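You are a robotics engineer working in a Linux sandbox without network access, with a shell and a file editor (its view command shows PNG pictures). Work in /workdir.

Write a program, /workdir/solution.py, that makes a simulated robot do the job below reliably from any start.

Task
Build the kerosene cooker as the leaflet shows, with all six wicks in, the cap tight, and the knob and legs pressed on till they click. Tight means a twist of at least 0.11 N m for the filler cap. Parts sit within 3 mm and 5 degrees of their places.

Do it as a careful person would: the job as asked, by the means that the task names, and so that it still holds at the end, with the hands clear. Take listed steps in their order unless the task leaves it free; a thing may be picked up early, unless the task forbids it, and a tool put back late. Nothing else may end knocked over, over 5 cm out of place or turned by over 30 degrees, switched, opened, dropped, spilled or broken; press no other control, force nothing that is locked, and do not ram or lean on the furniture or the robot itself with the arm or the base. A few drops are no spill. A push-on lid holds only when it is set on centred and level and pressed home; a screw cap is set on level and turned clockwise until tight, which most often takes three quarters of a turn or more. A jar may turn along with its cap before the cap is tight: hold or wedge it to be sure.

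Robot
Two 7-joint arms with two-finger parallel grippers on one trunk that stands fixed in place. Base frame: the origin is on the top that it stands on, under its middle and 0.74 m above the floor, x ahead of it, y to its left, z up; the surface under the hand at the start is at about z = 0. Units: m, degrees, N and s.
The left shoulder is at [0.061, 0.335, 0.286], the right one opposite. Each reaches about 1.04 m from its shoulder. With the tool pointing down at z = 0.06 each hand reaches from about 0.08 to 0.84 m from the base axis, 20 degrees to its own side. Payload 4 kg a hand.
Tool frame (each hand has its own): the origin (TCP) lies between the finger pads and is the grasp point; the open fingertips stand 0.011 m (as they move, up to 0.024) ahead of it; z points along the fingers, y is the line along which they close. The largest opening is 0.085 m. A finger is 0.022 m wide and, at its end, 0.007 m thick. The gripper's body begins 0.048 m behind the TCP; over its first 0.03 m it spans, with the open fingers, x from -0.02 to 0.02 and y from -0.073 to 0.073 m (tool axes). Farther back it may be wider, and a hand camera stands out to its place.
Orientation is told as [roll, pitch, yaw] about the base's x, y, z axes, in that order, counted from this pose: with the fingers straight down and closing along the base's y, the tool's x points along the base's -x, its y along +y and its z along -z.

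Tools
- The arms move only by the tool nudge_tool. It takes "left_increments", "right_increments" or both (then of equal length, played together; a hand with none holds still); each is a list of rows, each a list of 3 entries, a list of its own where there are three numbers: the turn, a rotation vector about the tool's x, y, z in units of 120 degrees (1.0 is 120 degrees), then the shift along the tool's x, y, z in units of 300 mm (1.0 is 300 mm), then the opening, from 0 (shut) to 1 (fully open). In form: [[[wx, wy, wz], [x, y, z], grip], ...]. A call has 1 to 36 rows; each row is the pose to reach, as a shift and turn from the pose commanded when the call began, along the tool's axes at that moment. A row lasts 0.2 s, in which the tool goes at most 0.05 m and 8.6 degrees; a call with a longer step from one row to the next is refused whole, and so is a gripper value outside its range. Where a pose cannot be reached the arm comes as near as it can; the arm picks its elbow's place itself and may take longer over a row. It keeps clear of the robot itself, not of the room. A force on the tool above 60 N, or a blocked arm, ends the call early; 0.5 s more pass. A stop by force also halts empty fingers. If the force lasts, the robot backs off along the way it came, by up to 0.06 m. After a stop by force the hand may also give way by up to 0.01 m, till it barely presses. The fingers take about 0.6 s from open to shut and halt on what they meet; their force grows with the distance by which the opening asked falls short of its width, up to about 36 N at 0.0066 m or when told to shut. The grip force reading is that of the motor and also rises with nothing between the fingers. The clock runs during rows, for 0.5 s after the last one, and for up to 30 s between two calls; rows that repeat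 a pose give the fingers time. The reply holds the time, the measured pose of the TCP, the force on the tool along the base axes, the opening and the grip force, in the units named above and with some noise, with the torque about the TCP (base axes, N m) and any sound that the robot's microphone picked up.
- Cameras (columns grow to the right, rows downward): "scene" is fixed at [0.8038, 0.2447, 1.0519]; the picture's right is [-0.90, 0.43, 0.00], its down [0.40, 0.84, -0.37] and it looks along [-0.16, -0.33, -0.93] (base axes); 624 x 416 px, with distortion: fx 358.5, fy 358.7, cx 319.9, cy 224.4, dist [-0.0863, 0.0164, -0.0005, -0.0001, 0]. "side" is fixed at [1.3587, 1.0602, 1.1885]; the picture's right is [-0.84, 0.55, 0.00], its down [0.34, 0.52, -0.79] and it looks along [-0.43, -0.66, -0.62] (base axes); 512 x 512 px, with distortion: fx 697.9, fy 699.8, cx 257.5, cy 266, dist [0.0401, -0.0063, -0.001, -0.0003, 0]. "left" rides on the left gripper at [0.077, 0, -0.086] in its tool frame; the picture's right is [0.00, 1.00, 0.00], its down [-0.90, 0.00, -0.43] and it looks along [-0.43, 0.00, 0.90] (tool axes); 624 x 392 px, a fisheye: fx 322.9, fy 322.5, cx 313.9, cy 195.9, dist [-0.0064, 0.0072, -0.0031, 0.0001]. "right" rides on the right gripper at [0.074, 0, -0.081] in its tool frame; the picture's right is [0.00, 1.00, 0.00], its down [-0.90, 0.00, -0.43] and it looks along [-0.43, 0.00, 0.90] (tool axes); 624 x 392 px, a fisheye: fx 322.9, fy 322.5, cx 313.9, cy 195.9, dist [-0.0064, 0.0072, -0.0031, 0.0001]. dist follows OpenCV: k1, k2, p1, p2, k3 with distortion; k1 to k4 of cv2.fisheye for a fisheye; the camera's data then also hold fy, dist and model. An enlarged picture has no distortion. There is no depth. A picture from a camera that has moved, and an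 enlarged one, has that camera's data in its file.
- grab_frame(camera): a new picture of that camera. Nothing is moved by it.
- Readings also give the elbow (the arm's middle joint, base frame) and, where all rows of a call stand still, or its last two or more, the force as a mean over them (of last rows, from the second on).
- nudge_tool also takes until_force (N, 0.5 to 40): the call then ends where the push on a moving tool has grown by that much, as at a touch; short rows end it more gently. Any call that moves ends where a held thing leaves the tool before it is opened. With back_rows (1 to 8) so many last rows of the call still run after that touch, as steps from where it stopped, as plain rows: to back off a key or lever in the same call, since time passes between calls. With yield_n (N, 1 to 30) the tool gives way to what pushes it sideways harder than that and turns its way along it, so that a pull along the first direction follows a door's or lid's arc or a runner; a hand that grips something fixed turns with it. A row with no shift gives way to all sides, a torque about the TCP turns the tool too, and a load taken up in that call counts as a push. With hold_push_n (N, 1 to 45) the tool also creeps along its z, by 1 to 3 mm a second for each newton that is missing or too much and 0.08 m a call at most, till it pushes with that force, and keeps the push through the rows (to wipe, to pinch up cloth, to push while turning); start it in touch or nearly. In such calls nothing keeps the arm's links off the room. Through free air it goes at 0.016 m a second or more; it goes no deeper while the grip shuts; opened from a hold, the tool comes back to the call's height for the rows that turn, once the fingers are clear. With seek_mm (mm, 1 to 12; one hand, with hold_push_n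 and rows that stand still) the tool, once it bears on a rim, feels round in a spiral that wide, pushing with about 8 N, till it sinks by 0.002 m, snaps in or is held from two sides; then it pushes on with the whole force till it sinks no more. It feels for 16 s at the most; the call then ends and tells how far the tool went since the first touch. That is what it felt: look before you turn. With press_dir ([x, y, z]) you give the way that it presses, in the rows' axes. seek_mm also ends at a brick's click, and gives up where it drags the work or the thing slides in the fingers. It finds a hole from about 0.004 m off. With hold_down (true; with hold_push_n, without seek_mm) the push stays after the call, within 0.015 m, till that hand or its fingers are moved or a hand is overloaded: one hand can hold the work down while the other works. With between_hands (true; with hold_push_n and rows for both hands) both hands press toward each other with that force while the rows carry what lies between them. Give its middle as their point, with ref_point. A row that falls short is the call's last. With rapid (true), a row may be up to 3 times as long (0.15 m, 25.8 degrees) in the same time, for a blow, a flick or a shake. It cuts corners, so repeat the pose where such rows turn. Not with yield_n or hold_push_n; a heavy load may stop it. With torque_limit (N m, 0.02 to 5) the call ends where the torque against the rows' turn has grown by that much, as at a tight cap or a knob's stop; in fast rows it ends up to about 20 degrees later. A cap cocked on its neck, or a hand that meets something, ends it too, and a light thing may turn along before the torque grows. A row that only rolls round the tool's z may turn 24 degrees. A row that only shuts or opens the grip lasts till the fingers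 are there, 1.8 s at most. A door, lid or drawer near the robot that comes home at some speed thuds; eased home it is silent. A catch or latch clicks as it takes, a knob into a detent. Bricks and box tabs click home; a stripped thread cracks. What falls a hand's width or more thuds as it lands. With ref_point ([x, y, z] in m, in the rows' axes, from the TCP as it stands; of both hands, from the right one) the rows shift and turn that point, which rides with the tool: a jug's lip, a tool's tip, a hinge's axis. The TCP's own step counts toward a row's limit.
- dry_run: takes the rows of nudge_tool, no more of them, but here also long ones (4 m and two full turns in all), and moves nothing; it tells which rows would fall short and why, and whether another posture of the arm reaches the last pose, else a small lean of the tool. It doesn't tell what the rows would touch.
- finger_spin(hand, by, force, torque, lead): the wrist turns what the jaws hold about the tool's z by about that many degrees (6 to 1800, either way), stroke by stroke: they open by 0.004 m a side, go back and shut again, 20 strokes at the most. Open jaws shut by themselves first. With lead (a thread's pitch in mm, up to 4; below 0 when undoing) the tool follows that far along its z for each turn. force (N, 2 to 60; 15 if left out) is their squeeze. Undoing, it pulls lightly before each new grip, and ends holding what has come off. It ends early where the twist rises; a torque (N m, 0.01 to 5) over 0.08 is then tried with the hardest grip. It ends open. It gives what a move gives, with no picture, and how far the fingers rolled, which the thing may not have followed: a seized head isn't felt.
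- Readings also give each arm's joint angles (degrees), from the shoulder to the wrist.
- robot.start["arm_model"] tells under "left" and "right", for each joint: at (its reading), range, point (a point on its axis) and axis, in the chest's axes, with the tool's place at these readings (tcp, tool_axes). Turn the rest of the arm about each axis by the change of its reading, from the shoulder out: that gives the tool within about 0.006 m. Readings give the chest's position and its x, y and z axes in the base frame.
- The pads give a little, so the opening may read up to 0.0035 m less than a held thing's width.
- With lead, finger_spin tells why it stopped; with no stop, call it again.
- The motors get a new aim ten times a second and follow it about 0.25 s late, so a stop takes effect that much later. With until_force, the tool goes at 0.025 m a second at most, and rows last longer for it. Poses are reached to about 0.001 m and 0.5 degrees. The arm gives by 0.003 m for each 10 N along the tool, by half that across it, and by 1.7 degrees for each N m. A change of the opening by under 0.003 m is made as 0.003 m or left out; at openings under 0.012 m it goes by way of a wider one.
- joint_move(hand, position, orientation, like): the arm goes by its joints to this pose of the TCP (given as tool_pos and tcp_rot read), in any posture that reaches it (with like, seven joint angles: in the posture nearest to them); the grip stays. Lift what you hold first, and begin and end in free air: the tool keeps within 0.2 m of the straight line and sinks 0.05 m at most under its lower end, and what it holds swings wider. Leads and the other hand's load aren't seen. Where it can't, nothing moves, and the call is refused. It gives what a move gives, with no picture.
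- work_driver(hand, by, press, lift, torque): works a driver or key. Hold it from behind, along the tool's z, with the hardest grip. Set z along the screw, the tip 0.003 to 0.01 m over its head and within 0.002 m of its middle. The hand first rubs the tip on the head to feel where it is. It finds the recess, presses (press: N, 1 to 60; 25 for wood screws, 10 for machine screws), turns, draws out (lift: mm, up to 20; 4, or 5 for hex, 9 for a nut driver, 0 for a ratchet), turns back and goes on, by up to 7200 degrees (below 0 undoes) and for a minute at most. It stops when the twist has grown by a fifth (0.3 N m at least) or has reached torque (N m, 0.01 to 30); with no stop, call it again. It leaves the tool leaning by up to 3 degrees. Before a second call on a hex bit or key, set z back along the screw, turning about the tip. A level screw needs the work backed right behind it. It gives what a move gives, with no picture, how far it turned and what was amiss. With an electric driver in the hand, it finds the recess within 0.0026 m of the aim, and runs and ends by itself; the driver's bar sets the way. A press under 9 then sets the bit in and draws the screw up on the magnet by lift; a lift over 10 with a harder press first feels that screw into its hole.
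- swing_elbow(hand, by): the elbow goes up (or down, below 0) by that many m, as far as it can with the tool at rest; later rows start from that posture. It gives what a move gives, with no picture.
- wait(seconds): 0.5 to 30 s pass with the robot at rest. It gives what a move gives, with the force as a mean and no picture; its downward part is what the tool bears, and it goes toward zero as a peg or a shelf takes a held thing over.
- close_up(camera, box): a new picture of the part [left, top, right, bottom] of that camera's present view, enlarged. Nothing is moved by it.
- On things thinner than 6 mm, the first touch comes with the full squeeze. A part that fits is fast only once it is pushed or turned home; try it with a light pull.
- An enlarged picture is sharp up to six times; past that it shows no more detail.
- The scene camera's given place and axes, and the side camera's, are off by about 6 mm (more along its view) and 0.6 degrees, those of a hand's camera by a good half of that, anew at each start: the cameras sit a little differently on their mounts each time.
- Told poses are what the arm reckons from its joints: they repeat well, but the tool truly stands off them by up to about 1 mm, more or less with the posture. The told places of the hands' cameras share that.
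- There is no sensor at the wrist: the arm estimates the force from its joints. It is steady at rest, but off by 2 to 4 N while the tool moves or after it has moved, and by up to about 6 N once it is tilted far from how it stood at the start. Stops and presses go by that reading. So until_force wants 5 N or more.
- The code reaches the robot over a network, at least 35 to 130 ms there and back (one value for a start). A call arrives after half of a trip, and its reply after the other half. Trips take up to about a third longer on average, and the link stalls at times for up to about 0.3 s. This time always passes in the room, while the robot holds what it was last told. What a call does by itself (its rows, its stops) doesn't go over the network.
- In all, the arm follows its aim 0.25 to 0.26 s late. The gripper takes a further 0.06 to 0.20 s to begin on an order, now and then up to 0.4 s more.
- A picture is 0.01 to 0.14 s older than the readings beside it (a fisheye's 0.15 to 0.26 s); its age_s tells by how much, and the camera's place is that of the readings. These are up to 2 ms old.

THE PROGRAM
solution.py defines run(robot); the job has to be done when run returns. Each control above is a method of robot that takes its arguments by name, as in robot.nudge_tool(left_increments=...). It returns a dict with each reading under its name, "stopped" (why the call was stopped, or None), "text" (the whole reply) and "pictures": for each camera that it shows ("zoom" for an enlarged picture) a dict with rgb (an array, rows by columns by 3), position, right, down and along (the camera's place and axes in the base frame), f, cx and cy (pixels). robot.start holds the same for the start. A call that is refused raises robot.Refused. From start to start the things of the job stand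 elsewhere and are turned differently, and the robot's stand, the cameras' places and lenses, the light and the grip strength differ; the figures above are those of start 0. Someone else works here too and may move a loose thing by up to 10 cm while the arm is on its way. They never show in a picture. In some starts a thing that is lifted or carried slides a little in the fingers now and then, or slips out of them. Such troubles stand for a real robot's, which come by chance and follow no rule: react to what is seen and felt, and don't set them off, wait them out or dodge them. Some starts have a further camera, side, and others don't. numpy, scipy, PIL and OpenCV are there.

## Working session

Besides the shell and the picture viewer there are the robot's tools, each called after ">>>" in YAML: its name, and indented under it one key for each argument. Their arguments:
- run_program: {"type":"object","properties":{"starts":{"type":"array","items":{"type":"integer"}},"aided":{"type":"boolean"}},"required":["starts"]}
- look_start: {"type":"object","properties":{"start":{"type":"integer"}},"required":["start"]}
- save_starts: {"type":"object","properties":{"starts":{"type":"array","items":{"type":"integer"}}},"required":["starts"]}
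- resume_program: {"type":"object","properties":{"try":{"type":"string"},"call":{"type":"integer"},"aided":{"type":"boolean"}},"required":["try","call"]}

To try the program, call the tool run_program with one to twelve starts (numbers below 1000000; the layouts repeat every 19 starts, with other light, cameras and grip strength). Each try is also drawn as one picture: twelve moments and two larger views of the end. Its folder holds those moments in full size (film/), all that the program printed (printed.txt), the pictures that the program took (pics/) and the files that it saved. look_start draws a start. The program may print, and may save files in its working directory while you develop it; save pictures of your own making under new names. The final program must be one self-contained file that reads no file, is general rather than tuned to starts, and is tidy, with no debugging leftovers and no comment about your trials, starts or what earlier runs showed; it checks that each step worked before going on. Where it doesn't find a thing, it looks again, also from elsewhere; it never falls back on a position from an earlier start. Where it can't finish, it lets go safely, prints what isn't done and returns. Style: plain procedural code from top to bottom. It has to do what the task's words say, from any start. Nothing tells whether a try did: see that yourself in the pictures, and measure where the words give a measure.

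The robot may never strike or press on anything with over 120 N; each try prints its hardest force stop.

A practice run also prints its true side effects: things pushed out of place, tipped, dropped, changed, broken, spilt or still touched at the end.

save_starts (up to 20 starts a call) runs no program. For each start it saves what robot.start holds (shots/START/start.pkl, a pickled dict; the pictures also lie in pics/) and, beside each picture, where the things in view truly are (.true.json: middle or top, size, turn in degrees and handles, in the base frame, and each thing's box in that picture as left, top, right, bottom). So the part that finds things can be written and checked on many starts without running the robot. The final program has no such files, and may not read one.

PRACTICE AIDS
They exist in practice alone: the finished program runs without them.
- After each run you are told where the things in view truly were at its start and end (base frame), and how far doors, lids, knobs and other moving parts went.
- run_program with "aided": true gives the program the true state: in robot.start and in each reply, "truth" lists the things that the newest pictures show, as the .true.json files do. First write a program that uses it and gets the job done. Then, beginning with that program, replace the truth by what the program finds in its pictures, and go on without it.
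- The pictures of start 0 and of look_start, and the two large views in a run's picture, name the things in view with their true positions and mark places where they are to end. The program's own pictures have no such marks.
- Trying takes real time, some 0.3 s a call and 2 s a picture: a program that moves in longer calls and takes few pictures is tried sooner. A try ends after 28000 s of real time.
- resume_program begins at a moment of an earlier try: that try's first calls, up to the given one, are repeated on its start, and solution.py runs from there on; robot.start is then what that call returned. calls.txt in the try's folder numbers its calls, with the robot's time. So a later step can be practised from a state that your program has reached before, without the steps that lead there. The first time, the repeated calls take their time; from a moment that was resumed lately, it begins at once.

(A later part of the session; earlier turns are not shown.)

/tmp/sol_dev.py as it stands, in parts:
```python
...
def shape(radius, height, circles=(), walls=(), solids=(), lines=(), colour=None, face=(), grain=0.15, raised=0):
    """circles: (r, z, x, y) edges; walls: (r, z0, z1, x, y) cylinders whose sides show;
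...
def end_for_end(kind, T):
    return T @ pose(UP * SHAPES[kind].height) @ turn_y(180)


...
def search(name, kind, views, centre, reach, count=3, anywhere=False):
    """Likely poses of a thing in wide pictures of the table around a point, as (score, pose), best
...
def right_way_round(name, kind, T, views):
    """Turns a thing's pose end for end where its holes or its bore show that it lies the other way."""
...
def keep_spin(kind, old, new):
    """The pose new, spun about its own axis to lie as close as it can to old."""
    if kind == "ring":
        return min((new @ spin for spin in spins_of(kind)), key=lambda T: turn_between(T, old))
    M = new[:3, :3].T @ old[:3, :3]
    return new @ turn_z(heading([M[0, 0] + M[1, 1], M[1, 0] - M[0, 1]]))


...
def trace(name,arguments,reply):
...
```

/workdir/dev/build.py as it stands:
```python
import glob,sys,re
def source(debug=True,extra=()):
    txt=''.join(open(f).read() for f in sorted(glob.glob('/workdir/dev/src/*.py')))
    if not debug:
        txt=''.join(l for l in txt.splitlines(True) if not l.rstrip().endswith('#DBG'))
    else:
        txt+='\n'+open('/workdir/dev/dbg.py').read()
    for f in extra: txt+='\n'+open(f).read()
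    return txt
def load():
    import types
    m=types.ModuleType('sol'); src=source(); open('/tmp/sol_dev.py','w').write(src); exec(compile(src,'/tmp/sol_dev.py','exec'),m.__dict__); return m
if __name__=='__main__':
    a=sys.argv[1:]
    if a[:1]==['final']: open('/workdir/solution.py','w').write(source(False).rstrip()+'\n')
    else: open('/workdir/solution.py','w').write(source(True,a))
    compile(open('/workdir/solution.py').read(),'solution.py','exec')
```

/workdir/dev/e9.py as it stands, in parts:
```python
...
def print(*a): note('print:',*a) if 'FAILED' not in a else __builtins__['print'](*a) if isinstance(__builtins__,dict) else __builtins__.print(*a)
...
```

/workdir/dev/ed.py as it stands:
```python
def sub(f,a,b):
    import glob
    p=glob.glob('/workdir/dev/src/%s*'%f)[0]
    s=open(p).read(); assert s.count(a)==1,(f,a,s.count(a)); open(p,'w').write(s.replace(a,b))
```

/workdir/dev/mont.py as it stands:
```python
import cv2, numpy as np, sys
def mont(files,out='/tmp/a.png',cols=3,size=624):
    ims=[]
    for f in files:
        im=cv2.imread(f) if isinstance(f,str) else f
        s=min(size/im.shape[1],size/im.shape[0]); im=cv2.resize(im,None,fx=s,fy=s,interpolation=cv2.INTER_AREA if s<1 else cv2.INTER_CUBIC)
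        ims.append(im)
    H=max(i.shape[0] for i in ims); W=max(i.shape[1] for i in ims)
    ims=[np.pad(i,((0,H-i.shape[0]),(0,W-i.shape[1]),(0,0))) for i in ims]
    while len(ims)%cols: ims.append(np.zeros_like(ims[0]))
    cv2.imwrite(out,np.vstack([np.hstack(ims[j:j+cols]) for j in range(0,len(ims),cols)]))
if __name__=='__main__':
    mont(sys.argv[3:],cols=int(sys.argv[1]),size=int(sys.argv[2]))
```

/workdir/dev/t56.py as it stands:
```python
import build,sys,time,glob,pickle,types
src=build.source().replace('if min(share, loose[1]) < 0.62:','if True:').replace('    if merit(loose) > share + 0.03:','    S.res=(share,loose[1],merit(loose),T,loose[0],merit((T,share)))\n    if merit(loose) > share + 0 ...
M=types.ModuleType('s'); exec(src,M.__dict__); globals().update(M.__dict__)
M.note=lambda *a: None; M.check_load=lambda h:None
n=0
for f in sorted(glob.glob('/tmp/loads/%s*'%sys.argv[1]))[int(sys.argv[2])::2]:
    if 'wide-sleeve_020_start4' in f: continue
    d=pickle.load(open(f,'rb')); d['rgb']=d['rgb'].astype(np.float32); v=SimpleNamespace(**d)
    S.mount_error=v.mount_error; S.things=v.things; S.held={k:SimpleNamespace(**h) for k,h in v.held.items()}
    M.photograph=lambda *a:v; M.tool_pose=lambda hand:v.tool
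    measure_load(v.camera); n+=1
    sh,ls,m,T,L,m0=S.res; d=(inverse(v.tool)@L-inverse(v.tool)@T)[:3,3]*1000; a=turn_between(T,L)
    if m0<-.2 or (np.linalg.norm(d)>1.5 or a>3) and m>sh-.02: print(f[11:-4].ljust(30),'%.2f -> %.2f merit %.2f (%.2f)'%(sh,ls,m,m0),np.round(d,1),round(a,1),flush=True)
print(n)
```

```bash
cd /workdir/dev; cat src/60_find.py; cat src/50_survey.py
```

```text
# ---------------------------------------------------------------- finding the parts

CAN_LIE = ("cap", "knob", "wick", "leg", "small sleeve", "wide sleeve", "shield")
CAN_FLIP = ("cap", "knob", "spreader", "ring")


def others_than(*names):
    carried = [held.name for held in S.held.values()]
    return [(kind, T) for name, (kind, T) in S.things.items()
            if name not in names and name not in carried and len(SHAPES[kind].solids)]


def stance_at(kind, toward, tilt):
    """A pose with the thing's middle at the origin."""
    return turn_z(toward) @ turn_y(tilt) @ pose(-UP * SHAPES[kind].height / 2)


def level_ways(kind, spots, turn_step):
    """The ways a thing can rest on a level floor over these spots, as (stances, spots, penalty):
    upright, upside down and on its side."""
    form, ways = SHAPES[kind], []
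    levels = np.array([floor_under(spots, 0.004), floor_under(spots, -0.004)])
    for level in np.unique(levels):
        floor = spots[(levels == level).any(axis=0)] + UP * level
        ways.append(([stance_at(kind, 0, 0)], floor + UP * form.height / 2, 0))
        if kind in CAN_FLIP:
            ways.append(([stance_at(kind, 0, 180)], floor + UP * form.height / 2, 0.02 if kind in CAN_LIE else 0.12))
        if kind in CAN_LIE:
            ways.append(([stance_at(kind, a, 90) for a in np.arange(0, 360, turn_step)], floor + UP * form.radius, 0.02))
    return ways


def height_map(name, spots, reach, cell):
    """How high all but one thing stand around the spots, as an image, and each spot's index in it."""
    low, high = spots.min(axis=0), spots.max(axis=0)
    cells = grid((low + high) / 2, (high - low).max() / 2 + reach + 2 * cell, cell)
    count = round(np.sqrt(len(cells)))
    heights, cloud = floor_under(cells).astype(np.float32), obstacles([name], posts=False)
    cloud = cloud[((cloud > cells[0]) & (cloud < cells[-1]))[:, :2].all(axis=1)]
    index = [np.round((points - cells[0]) / cell).astype(int) @ (1, count, 0) for points in (cloud, spots)]
    np.maximum.at(heights, index[0], cloud[:, 2])
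    return cv2.morphologyEx(heights.reshape(count, count), cv2.MORPH_CLOSE, np.ones((3, 3))), index[1]


def leaning_ways(name, kind, spots, turn_step):
    """The ways a thing can rest on edges and on other things: let down on them at each tilt, it
    stays at those tilts at which its middle comes lowest."""
    form, cell = SHAPES[kind], 0.003
    heights, index = height_map(name, spots, size_of(kind), cell)
    window = np.ones((2 * int(size_of(kind) / cell) + 1,) * 2)
    uneven = cv2.morphologyEx(heights, cv2.MORPH_GRADIENT, window).ravel()[index] > 0.004
    spots, index = spots[uneven], index[uneven]
    surface = surface_points(kind, min(form.radius, 0.012))
    tilts = np.linspace(-180, 180, 4 * round(90 / max(turn_step / 2, 4)), endpoint=False)
    ways = [([], [], penalty) for penalty in (0.03, 0.05, 0.04 if kind in CAN_LIE else 0.13)]
    for toward in np.arange(0, 180, turn_step) if len(spots) else ():
        stances, lifts = [stance_at(kind, toward, tilt) for tilt in tilts], []
        for stance in stances:
            points = apply(stance, surface)
            points = points[points[:, 2].argsort()]
            under, lowest = np.unique(np.round(points / cell).astype(int) @ (1, len(heights), 0), return_index=True)
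            lifts.append((heights.ravel()[under[:, None] + index] - points[lowest, 2:].astype(np.float32)).max(axis=0))
        stable = np.less(lifts, np.minimum(np.roll(lifts, 1, axis=0), np.roll(lifts, -1, axis=0)))
        for tilt, stance, lift, stays in zip(np.abs(tilts), stances, lifts, stable):
            if tilt % 90 == 0:
                stays &= lift > floor_under(spots) + (form.radius if tilt == 90 else form.height / 2) + 0.003
            if stays.any() and (tilt <= 90 or kind in CAN_FLIP):
                way = ways[int(tilt / 90 + 0.5)]
                way[0].append(stance)
                way[1].append(spots[stays] + UP * lift[stays, None])
    return [way for way in ways if way[0]]


def overlap(kind, T, others):
    """The share of a thing in this pose that would lie inside other things."""
    core = apply(T, [(x + dx, y + dy, z) for inner, outer, z0, z1, x, y in SHAPES[kind].solids
                     for z in np.linspace(z0, z1, int((z1 - z0) / 0.005) + 3)[1:-1]
                     for dx, dy, _ in around((inner + outer) / 2, z, int(outer / MM) + 1)])
    inside = np.zeros(len(core), bool)
    for other, U in others:
        inner, outer, z0, z1, x, y = SHAPES[other].solids.T[:, :, None]
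        px, py, pz = apply(inverse(U), core).T
        away = np.hypot(px - x, py - y)
        inside |= ((away >= inner) & (away < outer) & (pz > z0) & (pz < z1)).any(axis=0)
    return inside.mean()


def onto_streak(T, views):
    """Slides a lying leg along its own line, either way round, till body and pin cover its blue streak."""
    across, along = np.meshgrid(np.arange(-7, 8), np.arange(-25, 147))
    points = apply(level_sideways("leg", T), np.dstack([0 * along, across, along]) * MM) + UP * 2 * MM
    strip = sum(np.log(sample(view.rgb, project(view, points))[..., 0] + 10) for view in views)
    strip = strip - strip[:, [0, -1]].mean(axis=1, keepdims=True)
    strip = np.clip(strip / max(np.median(strip[:, 7]), 0.01), 0, 1) - 0.5
    covers = [(rows[k + 2:k + 107, 3:12].sum() + rows[k + 107:k + 120, 5:10].sum(), U @ pose(UP * (k - 25) * MM))
              for rows, U in ((strip, T), (strip[::-1], end_for_end("leg", T))) for k in range(51)]
    note("pin", round(max(c for c, _ in covers[:51])), round(max(c for c, _ in covers[51:])))  #DBG
    return max(covers, key=lambda cover: cover[0])[1]


def fit_flat(name, kind, T, views, slack):
    """Measures a thing that may have been shifted and turned by about slack mm, but not tipped."""
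    swing = np.degrees(slack * MM / max(SHAPES[kind].radius, SHAPES[kind].height / 2))
    return fit(kind, T, views, (slack, slack, 0.15, 0.15, 0.15, swing), pose(middle_of(kind, T)), others_than(name),
               slack / 2.5 * MM)


def refit(name, kind, T, views, slack=3.0):
    """Measures a resting thing anew, starting from a pose that is right to about slack mm. A tipped
    one is taken to stand on its lowest point, unless that is well off the floor."""
    look, blue_views = as_seen(kind, T, views)
    if look != kind:
        T = onto_streak(fit_flat(name, kind, T, views, slack)[0], blue_views)
    form, others, fits = SHAPES[kind], others_than(name), []
    swing = np.degrees(slack * MM / max(form.radius, form.height / 2))
    pivot = pose(middle_of(kind, T)) @ turn_z(heading(T[:3, 2]))
    level = min(tilt_of(T) % 90, -tilt_of(T) % 90) < 1.5
    if level and apply(T, SURFACES[kind])[:, 2].min() < floor_under(pivot[:3, 3], 0.005) + 0.002:
        return fit_flat(name, kind, T, views, slack)
    for over in (0, -1, 1, -2, 2):
        start = pivot @ turn_y(over * min(swing + 1, 6)) @ inverse(pivot) @ T
        foot = min(apply(start, SURFACES[kind]), key=lambda point: point[2])
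        gap = min((foot[2] - floor_under(foot, margin) for margin in (-0.003, 0.003)), key=abs)
        down = UP * gap * (abs(gap) < 0.005)
        spread = (slack, slack, 0.3 if abs(gap) < 0.005 else slack, swing, swing, swing)
        U, share = fit(kind, shifted(start, -down), views, spread, pose(foot - down, pivot[:3, :3]), others,
                       slack / 2.5 * MM)
        fits.append((U, share - 0.005 * abs(over)))
    return max(fits, key=lambda found: found[1])


def shade_of(kind, T, views, others):
    """How well a thing in this pose shows its colour, from 0 to 1. White tells nothing on the bright burner."""
    kind, views = as_seen(kind, T, views)
    colour, points, shades = SHAPES[kind].colour, apply(T, SHAPES[kind].face), []
    for view in views if colour and (colour != "white" or floor_under(T[:3, 3]) <= BOARD_TOP) else ():
        pixels = project(view, points[in_sight(view, points, others)])
        shades += list(sample(colour_field(view, colour), pixels[None])[0]) if len(pixels) else []
    return np.mean(shades) if shades else 0.5


def best_ways(name, kind, views, spots, step, count=1, most=1.0):
    """The best rough (score, penalty, pose) matches for each way of resting whose penalty is not
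    over most, best first."""
    form, rough = SHAPES[kind], []
    turns = np.clip(round(3 * max(form.radius, form.height / 2) / step), 12, 36 if form.radius > 0.01 else 90)
    ways = level_ways(kind, spots, 360 / turns) + (leaning_ways(name, kind, spots, 360 / turns) if most > 0.02 else [])
    for stances, places, penalty in [way for way in ways if way[2] <= most]:
        for score, T in best_matches("ring band" if kind == "ring" else kind, views, stances, places, step, count, 0.02):
            if kind == "ring":
                score, T = best_matches(kind, views, [T @ turn_z(a) for a in range(0, 120, 2)],
                                        grid((0, 0), step, step / 2), step)[0]
            rough.append((score - penalty - min(overlap(kind, T, others_than(name)), 0.3), penalty, T))
    return sorted(rough, key=lambda match: -match[0])


def settle_on(name, kind, views, near, reach, step):
    """Tries every way of resting close to a point. Returns the best score and pose."""
    others, found = others_than(name), []
    rough = best_ways(name, kind, views, grid(near, reach, step), step)
    for first, penalty, T in [match for match in rough[:4] if match[0] > 0.6 * rough[0][0]] or rough[:1]:
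        T, share = refit(name, kind, T, views, 1.5 * step / MM)
        found.append((0.75 * share + 0.25 * first + 0.3 * (shade_of(kind, T, views, others) - 0.7) - penalty
                      - min(2 * overlap(kind, T, others), 0.5), T))
        note("   cand", kind, first, share, shade_of(kind, T, views, others), overlap(kind, T, others), found[-1][0], fmt(T)) if getattr(S, "verbose", 0) else 0  #DBG
    return max(found, key=lambda match: match[0])


def search(name, kind, views, centre, reach, count=3, anywhere=False):
    """Likely poses of a thing in wide pictures of the table around a point, as (score, pose), best
    first. Unless it may be anywhere, it is taken to stand clear of the other things."""
    form = SHAPES[kind]
    step = np.clip(size_of(kind) / 12, 0.0025, 0.006)
    spots = grid(centre, reach, step)
    for other, T in () if anywhere else others_than(name, "ring"):
        if tilt_of(T) < 45:
            spots = spots[np.linalg.norm((spots - T[:3, 3])[:, :2], axis=1) > SHAPES[other].radius + 0.5 * form.radius]
    places, found = [], []
    for most in (0.02, 1.0):
        rough = best_ways(name, kind, views, spots, step, count, most)
        enough = len(found) + count
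        for score, _, T in rough:
            middle = middle_of(kind, T)
            if (score >= min(0.6 * rough[0][0], rough[0][0]) and len(found) < enough
                    and all(np.linalg.norm(middle - other) > 2 * step for other in places)):
                places.append(middle)
                found.append(settle_on(name, kind, views, middle, 3 * step, step / 2))
                if found[-1][0] > 0.65:
                    break
        if max(score for score, _ in found) > 0.5:
            break
    return sorted(found, key=lambda match: -match[0])


def hole_rows_brightness(T, views):
    """How bright the small sleeve is where its rows of holes should run; they lie nearer its foot."""
    shades = []
    for view in views:
        facing = heading(apply(inverse(T), eye_pose(view)[:3, 3]))
        points = [(*polar(24.45, facing + a), 10.3 + 7 * row) for a in range(-40, 41, 2) for row in range(7)]
        shades.append(np.log(sample(view.rgb, project(view, apply(T, np.array(points) * MM))[None]) + 10).mean())
    return np.mean(shades)


def right_way_round(name, kind, T, views):
    """Turns a thing's pose end for end where its holes or its bore show that it lies the other way."""
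    flipped = end_for_end(kind, T)
    if kind == "small sleeve" and tilt_of(T) > 45:
        note("holes", hole_rows_brightness(T, views), hole_rows_brightness(flipped, views))  #DBG
        return min((T, flipped), key=lambda U: hole_rows_brightness(U, views))
    if kind + " bore" not in SHAPES:
        return T
    facing = [(unit(eye_pose(view)[:3, 3] - U[:3, 3]) @ -U[:3, 2], k, view)
              for k, U in enumerate((T, flipped)) for view in views]
    squareness, end, view = max(facing, key=lambda choice: choice[0])
    if squareness < 0.3:
        return T
    share = fit(kind + " bore", (T, flipped)[end], [view], (0.4, 0.4, 0.4, 1, 1, 1), coarse=0.3 * MM)[1]
    note("bore", name, end, share, squareness)  #DBG
    return (T, flipped)[end if share > 0.45 else 1 - end]


def nearest_hand(point):
    return min(HANDS, key=lambda hand: np.linalg.norm(S.shoulder[hand] - point))


def examine(name, kind, near):
    """Looks closely at a thing from two sides. Returns whether it is there, and notes its pose."""
    hand = nearest_hand(near)
    make_way(hand)
    toward = heading(S.shoulder[hand] - near)
    radius = size_of(kind) + 0.02
    views = [look_at(hand, near, radius, 0.19 + radius, aside=polar(0.13, toward + turn)) for turn in (60, -60)]
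    score, T = settle_on(name, kind, views, near, 0.016, 0.0016)
    T, share = refit(name, kind, T, views, 1.0)
    note("examine", name, score, share, fmt(T))  #DBG
    there = score + share > 0.72
    if there:
        if kind + " bore" in SHAPES and abs(T[2, 2]) < 0.5:
            aside = max((0.16 * T[:2, 2], -0.16 * T[:2, 2]), key=lambda way: way @ (S.shoulder[hand] - near)[:2])
            views = [look_at(hand, middle_of(kind, T), radius, 0.19 + radius, aside=aside)]
            T = refit(name, kind, T, views, 1.0)[0]
        S.things[name] = (kind, right_way_round(name, kind, T, views))
    return there


def find(name, kind):
    """Looks for a thing that is not where it was: first around there, then all over the table."""
    S.things.pop(name, None)
    tank, left, right = (S.things[thing][1][:3, 3] for thing in ("tank", "left board", "right board"))
    places = [tank, left, right] + [(board + S.shoulder[hand] * (1, 1, 0)) / 2
                                    for board, hand in ((left, "left"), (right, "right"))]
    last = S.last_seen.get(name, tank) * (1, 1, 0)
    tried = []
    for k, centre in enumerate([last] + sorted(places, key=lambda place: np.linalg.norm(place - last))):
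        hand = nearest_hand(centre)
        make_way(hand)
        reach = 0.25 if k else 0.15
        found = []
        with suppress(OutOfSight):
            found = search(name, kind, survey_views(hand, centre, reach), centre, reach, 4, anywhere=True)
        for score, T in found[:3]:
            middle = middle_of(kind, T)
            note("find", name, score, fmt(T))  #DBG
            if score > 0.25 and all(np.linalg.norm(middle - other) > 0.012 for other in tried):
                tried.append(middle)
                with suppress(OutOfSight):
                    if examine(name, kind, middle):
                        return
    raise Trouble(f"the {name} is nowhere to be seen")


def survey_board(hand, views, row, kinds):
    """Notes where a board, its row of holders and the parts on and around it stand."""
    board = S.things[hand + " board"][1]
    board = best_matches("board", views, [pose(turn=board[:3, :3]) @ turn_z(a) for a in range(-5, 6)],
                         grid(board[:2, 3], 0.04, 0.003), 0.003)[0][1]
    board = fit("board", board, views, (3, 3, 0.1, 0.05, 0.05, 1), coarse=2 * MM)[0]
    S.things[hand + " board"] = ("board", board)
    score, T = best_matches(row + " row", views, [pose(UP * BOARD_TOP, board[:3, :3]) @ turn_z(a) for a in (0, 90)],
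                            grid(board[:2, 3], 0.17, 0.002), 0.002)[0]
    T, share = fit(row + " row", T, views, (2, 2, 0.3, 0.1, 0.1, 1.5), coarse=1.2 * MM)
    note(row, score, share, fmt(inverse(board) @ T))  #DBG
    for k, y in enumerate(ROWS[row]):
        place = pose(apply(T, (0, y * MM, 0)) * (1, 1, 0) + UP * BOARD_TOP)
        S.things[f"{row} {k + 1}"], S.things[f"{row} holder {k + 1}"] = (row, place), (row + " holder", place)
    for kind in kinds:
        score, T = search(kind, kind, views, board[:2, 3], 0.26)[0]
        S.last_seen[kind] = board[:3, 3]
        note(kind, score, fmt(T))  #DBG
        if score > 0.35:
            S.things[kind] = (kind, T)


# ---------------------------------------------------------------- taking pictures and finding the work

def photograph(camera, point, radius):
    """An enlarged picture of the ball with this radius around a point."""
    lens = S.lens[camera]
    eye = S.mount[camera] if camera == "scene" else tool_pose(camera) @ S.mount[camera]
    local = apply(inverse(eye @ S.mount_error[camera]), point)
    off_axis = np.radians(angle_between(local, UP))
    bend = np.tan if camera == "scene" else float
    size = np.array(lens["rgb"].shape[1::-1])
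    centre = np.clip(unit(local[:2]) * lens["f"] * bend(off_axis) + (lens["cx"], lens["cy"]), 20, size - 20)
    half = np.minimum(max(lens["f"] * bend(np.arctan(radius / np.linalg.norm(local))), 40),
                      np.minimum(centre, size - centre))
    box = np.round([*(centre - half), *(centre + half)]).astype(int).tolist()
    picture = command("close_up", camera=camera, box=box)["pictures"]["zoom"]
    if camera == "scene":
        view = make_view(camera, picture)
    else:
        tool = camera_pose(picture) @ inverse(S.mount[camera])
        tool[:3, 3] = tool_pose(camera)[:3, 3]
        view = make_view(camera, picture, tool, width_of(camera))
    keep_view(view)  #DBG
    return view


def look_pose(hand, point, distance, aside=(0, 0), off_axis=12, yaws=range(0, 360, 15)):
    """A tool pose whose camera looks at a point from about above it, moved aside by (x, y)."""
    cloud, now, choices = obstacles(), joints_of(hand), []
    sight = unit(np.array([*-np.array(aside), -distance])) * distance
    for lean in (0, 15, 30, -15, 45):
        for yaw in yaws:
            T = turn_z(yaw) @ turn_y(lean) @ DOWN
            ray = apply(T @ turn_y(-off_axis), UP * distance)
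            T = shifted(T, point - ray - apply(T, S.mount[hand][:3, 3]))
            joints = posture(hand, T)
            if joints is not None:
                cost = angle_between(ray, sight) / 8 + 2 * strain(joints) + np.abs(joints - now).max() / 90
                choices.append((cost, T, joints))
    for _, T, joints in sorted(choices, key=lambda choice: choice[0]):
        if min(*hand_clearance(T, OPEN, cloud), arm_clearance(hand, joints, cloud)) > 0.02:
            return T
    raise OutOfSight("there is no place to look from")


def look_at(hand, point, radius, distance, **where):
    travel(hand, look_pose(hand, point, distance, **where))
    return photograph(hand, point, radius)


def find_layout(camera):
    """Finds the tank, the two boards and the leaflet in a picture of the whole table."""
    for hand in HANDS:
        go_home(hand)
    ahead = np.array([0.45, 0, 0])
    view = photograph(camera, ahead, 0.7) if camera == "scene" else look_at(camera, ahead, 0.7, 0.55)
    score, tank = best_matches("tank", [view], [np.eye(4)], grid((0.5, 0), 0.36, 0.006), 0.006)[0]
    spots = grid(tank[:2, 3], 0.42, 0.008)
    away = np.linalg.norm(spots - tank[:3, 3], axis=1)
    pairs = []
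    for first in best_matches("board", [view], [turn_z(a) for a in range(0, 180, 4)],
                              spots[(away > 0.24) & (away < 0.4)], 0.008, 3, 0.1):
        across = heading(first[1][:3, 3] - tank[:3, 3]) + 90
        pair = [best_matches("board", [view], [turn_z(across + a) for a in range(-24, 25, 2)],
                             grid(near, reach, 0.005), 0.005)[0]
                for near, reach in ((first[1][:2, 3], 0.03), (2 * tank[:2, 3] - first[1][:2, 3], 0.14))]
        pairs.append((pair[0][0] + pair[1][0], sorted((T for _, T in pair), key=lambda T: -T[1, 3])))
    board_score, boards = max(pairs, key=lambda pair: pair[0])
    ahead = unit(np.cross(boards[0][:3, 3] - boards[1][:3, 3], UP))
    leaflet = best_matches("leaflet", [view], [turn_z(heading(ahead) + a) for a in range(-24, 25, 2)],
                           grid(tank[:3, 3] - 0.21 * ahead, 0.16, 0.008), 0.008)[0]
    note("layout", score, board_score, leaflet[0])  #DBG
    if score < 0.15 or board_score < 0.5:
        raise Trouble("the tank and the boards are not in sight")
    S.things = {"tank": ("tank", tank), "left board": ("board", boards[0]), "right board": ("board", boards[1]),
                "leaflet": ("leaflet", leaflet[1])}


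def measure_tank(view, near, reach, yaw_known):
    """The tank's pose as one picture has it, with no trust in the camera's mounting."""
    yaws = np.arange(-6, 7, 3) if yaw_known else np.arange(0, 60, 4)
    rough = best_matches("tank", [view], [pose(turn=near[:3, :3]) @ turn_z(a) for a in yaws],
                         grid(near[:2, 3], reach, 0.003), 0.003)[0][1]
    fits = [fit("tank", rough @ turn_z(a), [view], (5, 5, 6, 1, 1, 4), coarse=1.6 * MM)
            for a in ([0] if yaw_known else range(0, 360, 60))]
    note("tank", [round(q, 2) for _, q in fits], fmt(max(fits, key=lambda found: found[1])[0]))  #DBG
    return max(fits, key=lambda found: found[1])


def calibrate(hand, yaw_known):
    """Looks at the tank from several sides, which tells how the hand's camera really sits."""
    make_way(hand)
    seen, tank = [], S.things["tank"][1]
    outward = heading(tank[:3, 3] - S.shoulder[hand]) + 180
    side = 1 if joints_of(hand)[6] * JOINT_SIGNS[hand][6] < 0 else -1
    for turn, distance, off_axis in ((105, 0.27, 14), (35, 0.2, 24), (-35, 0.26, 8), (-105, 0.21, 22)):
        view = look_at(hand, apply(tank, UP * 0.06), 0.115 if seen else 0.14, distance, off_axis=off_axis,
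                       yaws=[outward + side * turn + a for a in (-10, 0, 10)])
        T, share = measure_tank(view, tank, 0.018 if seen else 0.11, yaw_known or bool(seen))
        if share > 0.5:
            seen.append((view.told, inverse(eye_pose(view)) @ T))
            tank = pose((*T[:2, 3], 0)) @ turn_z(heading(T[:3, 0]))
    if len(seen) < 3:
        raise Trouble("the tank does not show clearly")

    def unpack(x):
        return pose(x[:3] * MM) @ turn_by(np.radians(x[3:6])), tank @ pose(x[6:9] * MM) @ turn_z(x[9])

    def misfit(x):
        error, T = unpack(x)
        rows = [x[:3] / 5, x[3:6] / 0.6, [x[8] / 0.4]]
        for told, in_camera in seen:
            off = pose(-UP * 0.07) @ inverse(T) @ told @ error @ in_camera @ pose(UP * 0.07)
            rows += [off[:3, 3] / (0.25 * MM), np.degrees(rotvec_of(off)) / 0.1]
        return np.concatenate(rows)

    solved = least_squares(misfit, np.zeros(10))
    S.mount_error[hand], tank = unpack(solved.x)
    S.things["tank"] = ("tank", tank)
    note("calibration", hand, np.round(solved.x, 2), np.round(solved.fun[7:].reshape(-1, 6) * ([.25] * 3 + [.1] * 3), 2).tolist(), fmt(tank))  #DBG


def survey_views(hand, centre, reach=0.26):
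    """Two wide pictures of the table around a point, from places some way apart."""
    outward, distance = heading(np.array(centre) - S.shoulder[hand]) + 180, 0.18 + reach
    return [look_at(hand, np.array([*centre[:2], 0.0]), 1.12 * reach, distance, off_axis=9,
                    aside=polar(0.27 * distance, outward + turn)) for turn in (70, -70)]


def set_up(robot):
    S.robot, S.reading = robot, dict(robot.start)
    S.things, S.held, S.done, S.last_seen, S.shunned = {}, {}, [], {}, []
    S.clicks, S.bumps, S.upset = 0, 0, False
    S.opening = {hand: OPEN for hand in HANDS}
    S.shoulder = {hand: np.array([*robot.start["arm_model"][hand]["point"][0][:2], 0])
                  + robot.start["chest position"] for hand in HANDS}
    S.lens = robot.start["pictures"]
    S.mount = {hand: inverse(tool_pose(hand)) @ camera_pose(S.lens[hand]) for hand in HANDS}
    S.mount["scene"] = camera_pose(S.lens["scene"])
    S.mount_error = {camera: np.eye(4) for camera in S.mount}
```

```bash
cd /workdir/dev; ls /tmp/loads | sed 's/_0.*//' | sort | uniq -c; cat > /tmp/run56.sh <<'EOF'
#!/bin/bash
cd /workdir/dev
for k in leg cap knob small-sleeve spreader ring wide-sleeve shield; do
  echo "== $k"; timeout 900 python3 t56.py $k $1
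done
EOF
chmod +x /tmp/run56.sh; (OMP_NUM_THREADS=1 /tmp/run56.sh 0 > /tmp/o56_0.txt 2>&1 &) ; (OMP_NUM_THREADS=1 /tmp/run56.sh 1 > /tmp/o56_1.txt 2>&1 &) ; sleep 1; echo started
```

```text
     38 cap
     39 knob
     78 leg
     33 ring
     28 shield
     26 small-sleeve
     27 spreader
    189 wick
     61 wide-sleeve
started
```

```bash
cd /workdir/runs; ls | tail -15; grep -n "" 022_start37/notes.txt | sed -n '88,135p' | cut -c1-220
```

```text
021_start26
021_start27
021_start28
022_start29
022_start30
022_start31
022_start32
022_start33
022_start34
022_start35
022_start36
022_start37
022_start38
022_start39
022_start40
88:[163 t448 r859 v51] second look wick 5 0.492 0.681 [482.4 97.9 58.9] tilt 89.8 hd -79 yaw -78.6
89:[163 t448 r860 v51] look wick 5 0.8 [482.4 97.8 58.8] tilt 89.7 hd -79 yaw 11.3 [-8.3 39.7 -0. ]
90:[163 t448 r860 v51] again: the wick 5 lies otherwise than planned
91:[163 t448 r860 v51] take wick 5 left lean 50 True cost 6.694
92:[165 t450 r866 v52] second look wick 5 0.507 0.521 [482.0 100.2 58.9] tilt 90.0 hd -79 yaw -78.5
93:[165 t450 r866 v52] look wick 5 0.616 [482.0 100.6 58.8] tilt 90.0 hd -79 yaw 10.4 [-8.4 42.  -0.2]
94:[165 t450 r866 v52] again: the wick 5 lies otherwise than planned
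95:[165 t450 r867 v52] take wick 5 left lean 50 True cost 8.689
96:[167 t453 r872 v53] second look wick 5 0.487 0.536 [481.6 100.6 58.9] tilt 90.0 hd -79 yaw -78.6
97:[167 t453 r872 v53] look wick 5 0.611 [481.6 100.4 58.8] tilt 89.9 hd -79 yaw 11.4 [-8.3 39.  -0.1]
98:[167 t453 r872 v53] again: the wick 5 lies otherwise than planned
99:[167 t453 r872 v53] take wick 5 left lean 50 True cost 10.675
100:[169 t455 r879 v54] second look wick 5 0.494 0.536 [481.7 100.5 58.8] tilt 90.0 hd -79 yaw -78.6
101:[169 t455 r879 v54] look wick 5 0.617 [481.7 100.3 58.7] tilt 89.9 hd -79 yaw -168.6 [-7.8 39.1 -0.1]
102:[169 t455 r879 v54] again: the wick 5 lies otherwise than planned
103:[169 t455 r879 v54] take wick 5 left lean 50 True cost 12.688
104:[171 t457 r884 v55] second look wick 5 0.485 0.528 [481.8 100.7 58.9] tilt 90.0 hd -79 yaw -78.5
105:[171 t457 r884 v55] look wick 5 0.607 [481.9 100.5 58.7] tilt 90.0 hd -79 yaw 11.6 [-7.8 39.4 -0. ]
106:[171 t457 r884 v55] again: the wick 5 lies otherwise than planned
107:[171 t457 r884 v55] take wick 5 left lean 50 True cost 14.713
108:[173 t460 r889 v56] second look wick 5 0.483 0.527 [481.9 100.6 58.9] tilt 90.0 hd -79 yaw 101.5
109:[173 t460 r889 v56] look wick 5 0.612 [481.9 100.6 58.9] tilt 90.1 hd -79 yaw -168.6 [-7.9 39.3  0.1]
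110:[173 t460 r889 v56] again: the wick 5 lies otherwise than planned
111:[173 t460 r890 v56] take wick 5 left lean 50 True cost 16.653
112:[175 t462 r895 v57] second look wick 5 0.492 0.537 [481.9 100.4 58.9] tilt 90.0 hd -79 yaw -78.6
113:[175 t462 r895 v57] look wick 5 0.628 [481.9 100.2 58.7] tilt 89.9 hd -79 yaw 11.3 [-7.9 38.8 -0.1]
114:[175 t462 r895 v57] again: the wick 5 lies otherwise than planned
115:[175 t462 r896 v57] take wick 5 left lean 50 True cost 18.667
116:[177 t464 r901 v58] second look wick 5 0.492 0.661 [482.2 98.5 58.9] tilt 89.9 hd -79 yaw -78.6
117:[177 t464 r901 v58] look wick 5 0.816 [482.3 98.1 58.8] tilt 89.9 hd -79 yaw -165.8 [-7.6 37.1 -0. ]
118:[177 t464 r901 v58] again: the wick 5 lies otherwise than planned
119:[177 t464 r902 v58] take wick 5 left lean 50 True cost 20.714
120:[179 t466 r906 v59] second look wick 5 0.511 0.545 [481.9 100.4 58.9] tilt 90.0 hd -79 yaw 101.4
121:[179 t466 r906 v59] look wick 5 0.618 [482.0 100.3 58.9] tilt 90.0 hd -79 yaw -168.6 [-8.2 41.4  0. ]
122:[179 t466 r906 v59] again: the wick 5 lies otherwise than planned
123:[179 t466 r906 v59] stopped: the wick 5 could not be fitted
124:[180 t471 r911 v59] end 6
```

```bash
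cd /workdir/dev; cat > /tmp/p.py <<'EOF'
from ed import sub
sub('80','''    T = keep_spin(kind, expected, right_way_round(name, kind, T, [view]))
''','''    if kind == "wick" and T[:3, 2] @ expected[:3, 2] < 0:
        T = end_for_end(kind, T)
    T = keep_spin(kind, expected, right_way_round(name, kind, T, [view]))
''')
EOF
PYTHONPATH=. python3 /tmp/p.py; cat show.py | head -40; python3 show.py 022_start37 3 420 50 51 58
```

```text
import build,sys; globals().update(build.load().__dict__)
from mont import mont
# show.py RUN COLS SIZE v1 v2 ... : overlays the state noted at the NEXT view (suffix r = raw)
V=load_views('/workdir/runs/'+sys.argv[1]); ims=[]
for a in sys.argv[4:]:
    i=int(a.rstrip('rn')); v=V[i]; n=V[min(i+1,len(V)-1)] if a.endswith('n') else v
    S.mount_error=v.mount_error; S.held={}
    items=[] if a.endswith('r') else [kT for k,kT in n.things.items() if k not in [h['name'] for h in v.held.values()]]+[(h['kind'],v.tool@n.held.get(k,h)['pose']) for k,h in v.held.items() if k==v.camera]
    im=overlay(v,items); cv2.putText(im,a,(5,20),0,.7,(0,0,255),2); ims.append(im)
mont(ims,cols=int(sys.argv[2]),size=int(sys.argv[3]))
```

View /tmp/a.png

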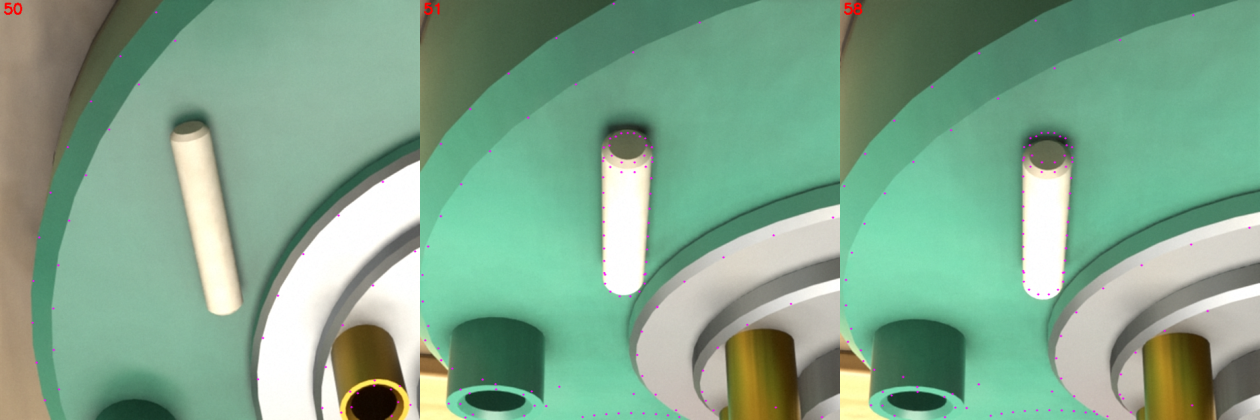

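```bash
cd /workdir/dev; cat > /tmp/p.py <<'EOF'
from ed import sub
sub('20','''    "wick": shape(4, 40, [(2.93, 40), (3.92, 38.9), (3.92, 0.8)], [(3.92, 1, 39)], [(0, 3.9, 0.8, 39)],
''','''    "wick": shape(4, 40, [(2.93, 40), (3.92, 38.9), (3.92, 1), (2.93, 0)], [(3.92, 1, 39)], [(0, 3.9, 0.8, 39)],
''')
EOF
PYTHONPATH=. python3 /tmp/p.py; cd /workdir/runs; for r in 021_* 022_*; do echo "$r: $(awk '/ take wick/{w=1} / take (small|wide|leg|ring|shield|spreader|cap|knob)/{w=0} w&&/lowered/' $r/notes.txt | sed 's/.*lowered //' | awk -F'[][]' '{split($2,a," "); printf "(%s %s %s) ", a[1],a[2],a[3]}')"; done; sed -n '/take wick 1/,/take wick 4/p' 022_start30/notes.txt | cut -c1-200
```

```text
021_start19: (-0.3 -0.5 0.2) (-0.1 0.3 0.3) (0.7 -0.3 -0.2) (0.9 -0.1 3.6) (0.4 0. -0.) (-1.1 1. 0.4) 
021_start20: (0.2 0.2 -0.2) (0.8 -0.1 -0.2) (1.1 0.3 -0.2) (-0.5 0.5 -0.) (-0.2 0.1 -0.4) (-0.3 -0. -0.3) 
021_start21: (3.2 -1.5 20.) (-2.1 -2.4 17.6) (4.6 0.8 3.2) (0.7 0. 0.2) (0.6 -0.1 0.1) (-0.1 -0.5 0.2) (0. -0.3 0.1) 
021_start22: (0.6 -0.6 -0.2) (-0.2 0.4 -0.2) (-0. 0.4 0.2) (0.3 -0.7 -0.5) (0.2 -0.3 -0.3) (0. 0.4 -0.1) 
021_start23: (0.6 -0.2 0.6) (0.2 -0.8 -0.1) (0.4 -0. -0.4) (0.4 -0. -0.1) (-0.1 -0.1 -0.2) (-0.2 0.3 0.2) 
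021_start24: (0.2 0.2 1.) (0.2 -0.5 0.3) (0.4 0.1 0.2) (0.2 -0.5 -0.1) (0.1 0.5 0.7) (-0.1 0.3 0.2) 
021_start25: (0.2 0.1 0.1) (0.1 -0.2 -0.6) (-0.1 -0.3 0.5) (0.1 -0.2 0.2) (0.6 0.7 0.1) (0.4 0. 0.) 
021_start26: (0.3 -0.2 0.1) (0.3 -0.8 0.1) (0.3 -0. -0.) (0.4 -0.7 -0.3) (-0.4 0. -0.1) (-0.6 -0.6 -0.1) 
021_start27: (-0.4 0.3 -0.8) (-0.2 0.4 18.6) (-0.3 -0.2 18.1) (0.4 0.2 -0.2) (-0.6 -0.3 -0.6) (-0.1 0.2 -0.8) 
021_start28: (0.6 -0.7 -0.) (0.9 0.1 -0.4) (0.3 0.6 -0.2) (-0.1 -0.6 0.) (-0.1 -0.3 -0.1) (0.5 -0.5 0.3) 
022_start29: (-0. -0.2 0.4) (0.3 -0.5 0.4) (0.4 -0. 0.6) (0.1 -0.2 0.2) (0.2 -0.1 0.1) (0.4 -0.1 -0.) 
022_start30: (0.4 -0.2 18.) (-0. 0.2 0.3) (0.1 -0.2 17.7) (0.2 -0.5 17.5) (0.1 -0.7 17.3) (0.4 0.2 17.8) 
022_start31: (0.5 -0.1 -0.1) (0.4 -0. 0.3) (0.4 -0.5 0.1) (0.1 -0.1 -0.1) (0.3 -0.4 -0.) (0.2 -0.3 0.) 
022_start32: (0.2 0.4 -0.6) (0.1 -0.6 0.1) (0.4 -0.5 0.2) (-0.1 -0.2 -0.3) (-0.4 0.1 0.2) (0.4 0.1 0.5) 
022_start33: (-0.1 0.7 -0.1) (0.2 0.6 -0.3) (0.4 0.7 -0.5) (-0.2 -0.2 -0.5) (-0.5 -0.3 -0.3) (0. -0.3 -0.2) 
022_start34: (-0. -0.2 -0.5) (0.1 -0.5 17.6) (0. -0.5 -0.2) (0. -0.7 0.) (0.2 -0.4 17.5) (0. -0.3 -0.1) 
022_start35: (-0.3 0.3 -0.1) (-0.4 -0.2 0.8) (-0.7 0.4 -0.1) (-0.2 -0.1 0.3) (0. -0.1 0.3) (-0.1 -0.7 17.2) 
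022_start36: (-0.3 -0.1 18.3) (-0.7 0.4 -0.) (0.4 -0.3 17.8) (0.1 0.1 -0.1) (0.1 -0.8 0.) (0.5 -0.6 17.5) 
022_start37: (-0.1 -0.3 -0.2) (-0.2 -0.5 0.1) (-0.4 0.2 0.1) (-0.1 0.1 0.) (-0.1 -0.1 21.8) 
022_start38: (-0. -0.6 0.2) (0.4 0.2 -0.3) (-0.1 -0.3 -0.6) (0.1 -0.3 -0.6) (-0.4 -0.5 -0.3) (0.2 0.6 -0.1) 
022_start39: (-0.1 0.3 -0.5) (0.1 0.6 -0.1) (0.3 -0.3 -0.2) (0.6 -0.4 -0.5) (0.3 -0. -0.3) (-0.2 0.2 -0.4) 
022_start40: (0.4 -0.1 0.1) (-0.3 -0.1 0.2) (0.7 -0.6 17.6) (0.4 -0.1 0.3) (-0.2 -0.5 -0.2) (-0.2 -0.2 0.2) 
[70 t239 r475 v20] take wick 1 left lean 0 True cost 0.713
[73 t247 r486 v21] look wick 1 0.744 [666.4 427.4 9.0] tilt 0.0 hd -76 yaw -180.0 [ 0.1 -0.1 -0. ]
[76 t253 r492 v21] gripped 7.4 22.0 [-0.   0.1 -0. ]
[79 t259 r503 v22] tank 0.851 [574.1 33.9 0.0] tilt 0.0 hd -113 yaw 0.4 [0.6 0.1 0.2]
[80 t259 r515 v23] load 0.668 [-0.5  0.3 -0.1] 0.381 loose 0.687 [-0.3  0.2 -0.5] 0.474
[82 t269 r527 v23] lowered [ 0.4 -0.2 18. ] True [-0.5, 0.8, 1.2] 
[85 t272 r533 v24] tank 0.852 [573.9 33.9 -0.0] tilt 0.0 hd -103 yaw 0.4 [-0.2 -0.  -0. ]
[86 t272 r535 v25] load 0.67 [-0.1 -0.3 -0.2] 0.639 loose 0.694 [ 0.1 -0.3 -0.5] 0.703
[89 t283 r551 v25] felt [-0.9 -0.1  0.2] stopped in row 2 (left hand): it sank and bears again, or is held from two sides; the commanded pose is now the measured one [-0.0023, 0.0, 0.0] 
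[92 t286 r557 v26] seat wick 1 0.692 [-0.2  0.3  0.9] 0.4
[92 t286 r557 v26] take wick 2 left lean 0 True cost 0.711
[94 t290 r563 v27] look wick 2 0.751 [667.8 387.2 9.0] tilt 0.0 hd 105 yaw -165.0 [-0.1 -0.4  0. ]
[97 t295 r569 v27] gripped 7.4 22.2 [ 0.1 -0.1  0.4]
[100 t301 r581 v28] tank 0.844 [573.5 33.8 -0.0] tilt 0.0 hd 173 yaw 0.5 [-0.4 -0.1 -0. ]
[101 t301 r583 v29] load 0.722 [-0.2 -0.3 -0.1] 0.761 loose 0.722 [-0.2 -0.3 -0.2] 0.78
[103 t306 r590 v29] lowered [-0.   0.2  0.3] False [-1.9, 1.1, 4.8] 
[106 t310 r596 v30] seat wick 2 0.693 [ 0.1  0.4 -0. ] 0.048
[106 t310 r596 v30] take wick 3 left lean 0 True cost 0.68
[108 t313 r602 v31] look wick 3 0.752 [669.5 347.2 9.0] tilt 0.0 hd 88 yaw -165.0 [ 0.  -0.4 -0. ]
[111 t319 r608 v31] gripped 7.4 21.5 [-0.2 -0.6  0.9]
[114 t325 r619 v32] tank 0.848 [573.5 34.0 -0.0] tilt 0.0 hd -149 yaw 0.6 [-0.   0.3  0. ]
[115 t325 r622 v33] load 0.701 [-0.5 -0.4 -0.2] 1.004 loose 0.723 [-0.3 -0.4 -0.5] 1.039
[117 t329 r628 v33] lowered [ 0.1 -0.2 17.7] True [-1.4, 1.4, -0.6] 
[120 t331 r634 v34] tank 0.842 [573.2 34.0 -0.0] tilt 0.0 hd -133 yaw 0.5 [-0.3  0.   0. ]
[121 t331 r637 v35] load 0.653 [ 0.   0.2 -0.1] 0.206 loose 0.655 [ 0.2  0.2 -0.4] 0.237
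[124 t343 r657 v35] felt [-0.4 -0.5  0.5] stopped in row 2 (left hand): it sank and bears again, or is held from two sides; the commanded pose is now the measured one [-0.0017, -0.0005, 0.0] 
[127 t346 r663 v36] seat wick 3 0.738 [-0.1 -0.4  0.7] 0.463
[127 t346 r664 v36] take wick 4 left lean 0 True cost 0.679
```

```bash
cd /workdir/dev; cat > t57.py <<'EOF'
import glob,re,numpy as np
np.set_printoptions(suppress=True,precision=1)
for pat in ('020_*','021_*','022_*'):
  rows=[];felt=[]
  for r in sorted(glob.glob('/workdir/runs/'+pat)):
    tr={int(l.split()[0]):l for l in open(r+'/trace.txt')}
    w=False
    for l in open(r+'/notes.txt'):
        if ' take ' in l: w=' take wick' in l and 'lean 0' in l
        m=re.match(r'\[(\d+) .*?\] (lowered|felt) \[(.*?)\]',l)
        if w and m:
            o=np.array(m.group(3).split(),float); t=tr[int(m.group(1))]
            yaw=np.radians(float(re.search(r'rot\[(.*?)\]',t).group(1).split(',')[2]))
            tx=-np.array([np.cos(yaw),np.sin(yaw)]); ty=np.array([-np.sin(yaw),np.cos(yaw)])
            F=np.array(re.search(r' F\[(.*?)\]',t).group(1).split(','),float)
            (felt if m.group(2)=='felt' else rows).append((o[:2]@tx,o[:2]@ty,o[2]))
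            if m.group(2)=='felt': print(r[-11:],'felt tool',np.array(felt[-1]),'base',o,'yaw %.0f'%np.degrees(yaw))
  rows=np.array(rows); ok=rows[:,2]<5
  print(pat,'ok',ok.sum(),rows[ok].mean(0).round(2).tolist(),rows[ok].std(0).round(2).tolist(),'stopped',(~ok).sum(),rows[~ok].mean(0).round(2).tolist())
EOF
python3 t57.py; cat /tmp/o56_0.txt /tmp/o56_1.txt
```

```text
020_start12 felt tool [ 2.8 -0.   4.7] base [-2.6 -0.9  4.7] yaw 18
020_* ok 32 [0.09, -0.02, -0.15] [0.57, 0.42, 0.39] stopped 1 [1.35, -2.19, 17.6]
021_start21 felt tool [ 2.   1.3 -0.4] base [-2.3  0.6 -0.4] yaw 18
021_start21 felt tool [-8.3  3.1 -3.6] base [ 6.9  5.6 -3.6] yaw 18
021_start27 felt tool [-2.6 -0.1  0. ] base [-2.6  0.2  0. ] yaw 179
021_start27 felt tool [-0.7  0.1  0.2] base [-0.7 -0.1  0.2] yaw 180
021_* ok 53 [-0.13, -0.08, 0.12] [0.76, 0.42, 0.73] stopped 4 [-0.08, -1.06, 18.58]
022_start30 felt tool [-0.9  0.1  0.2] base [-0.9 -0.1  0.2] yaw -180
022_start30 felt tool [-0.4  0.5  0.5] base [-0.4 -0.5  0.5] yaw -179
022_start30 felt tool [-1.   0.7  0.4] base [-1.  -0.7  0.4] yaw -179
022_start30 felt tool [-0.1  0.6  0.4] base [-0.1 -0.6  0.4] yaw -179
022_start30 felt tool [-4.  -3.7  0.3] base [-4.   3.7  0.3] yaw -180
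022_start34 felt tool [-1.4  0.4 -0.2] base [-1.4 -0.4 -0.2] yaw -180
022_start34 felt tool [-0.9 -0.9  0.3] base [-0.9  0.9  0.3] yaw -180
022_start35 felt tool [-0.3  0.7 -0. ] base [-0.7  0.2 -0. ] yaw 98
022_start36 felt tool [-1.2  0.3 -0.1] base [-1.2 -0.3 -0.1] yaw 178
022_start36 felt tool [-0.9  0.6  0.3] base [-0.9 -0.6  0.3] yaw 177
022_start36 felt tool [ 0.4 -0.   0.3] base [ 0.4 -0.   0.3] yaw 178
022_start37 felt tool [-4.   2.6 -0.2] base [-3.6  3.1 -0.2] yaw 106
022_start40 felt tool [ 0.5  0.  -0. ] base [-0.5  0.  -0. ] yaw 4
022_* ok 53 [-0.05, -0.01, -0.0] [0.32, 0.36, 0.29] stopped 13 [0.17, 0.23, 17.97]
== leg
== leg
leg_020_start4_189             0.22 -> 0.48 merit 0.39 (0.22) [ -4.9  -0.6 -21.4] 10.9
leg_020_start8_79              0.50 -> 0.56 merit 0.54 (0.49) [ 0.9  0.  -1.8] 0.4
leg_021_start19_95             0.39 -> 0.84 merit 0.78 (0.38) [-3.7  0.2 10.1] 1.6
```

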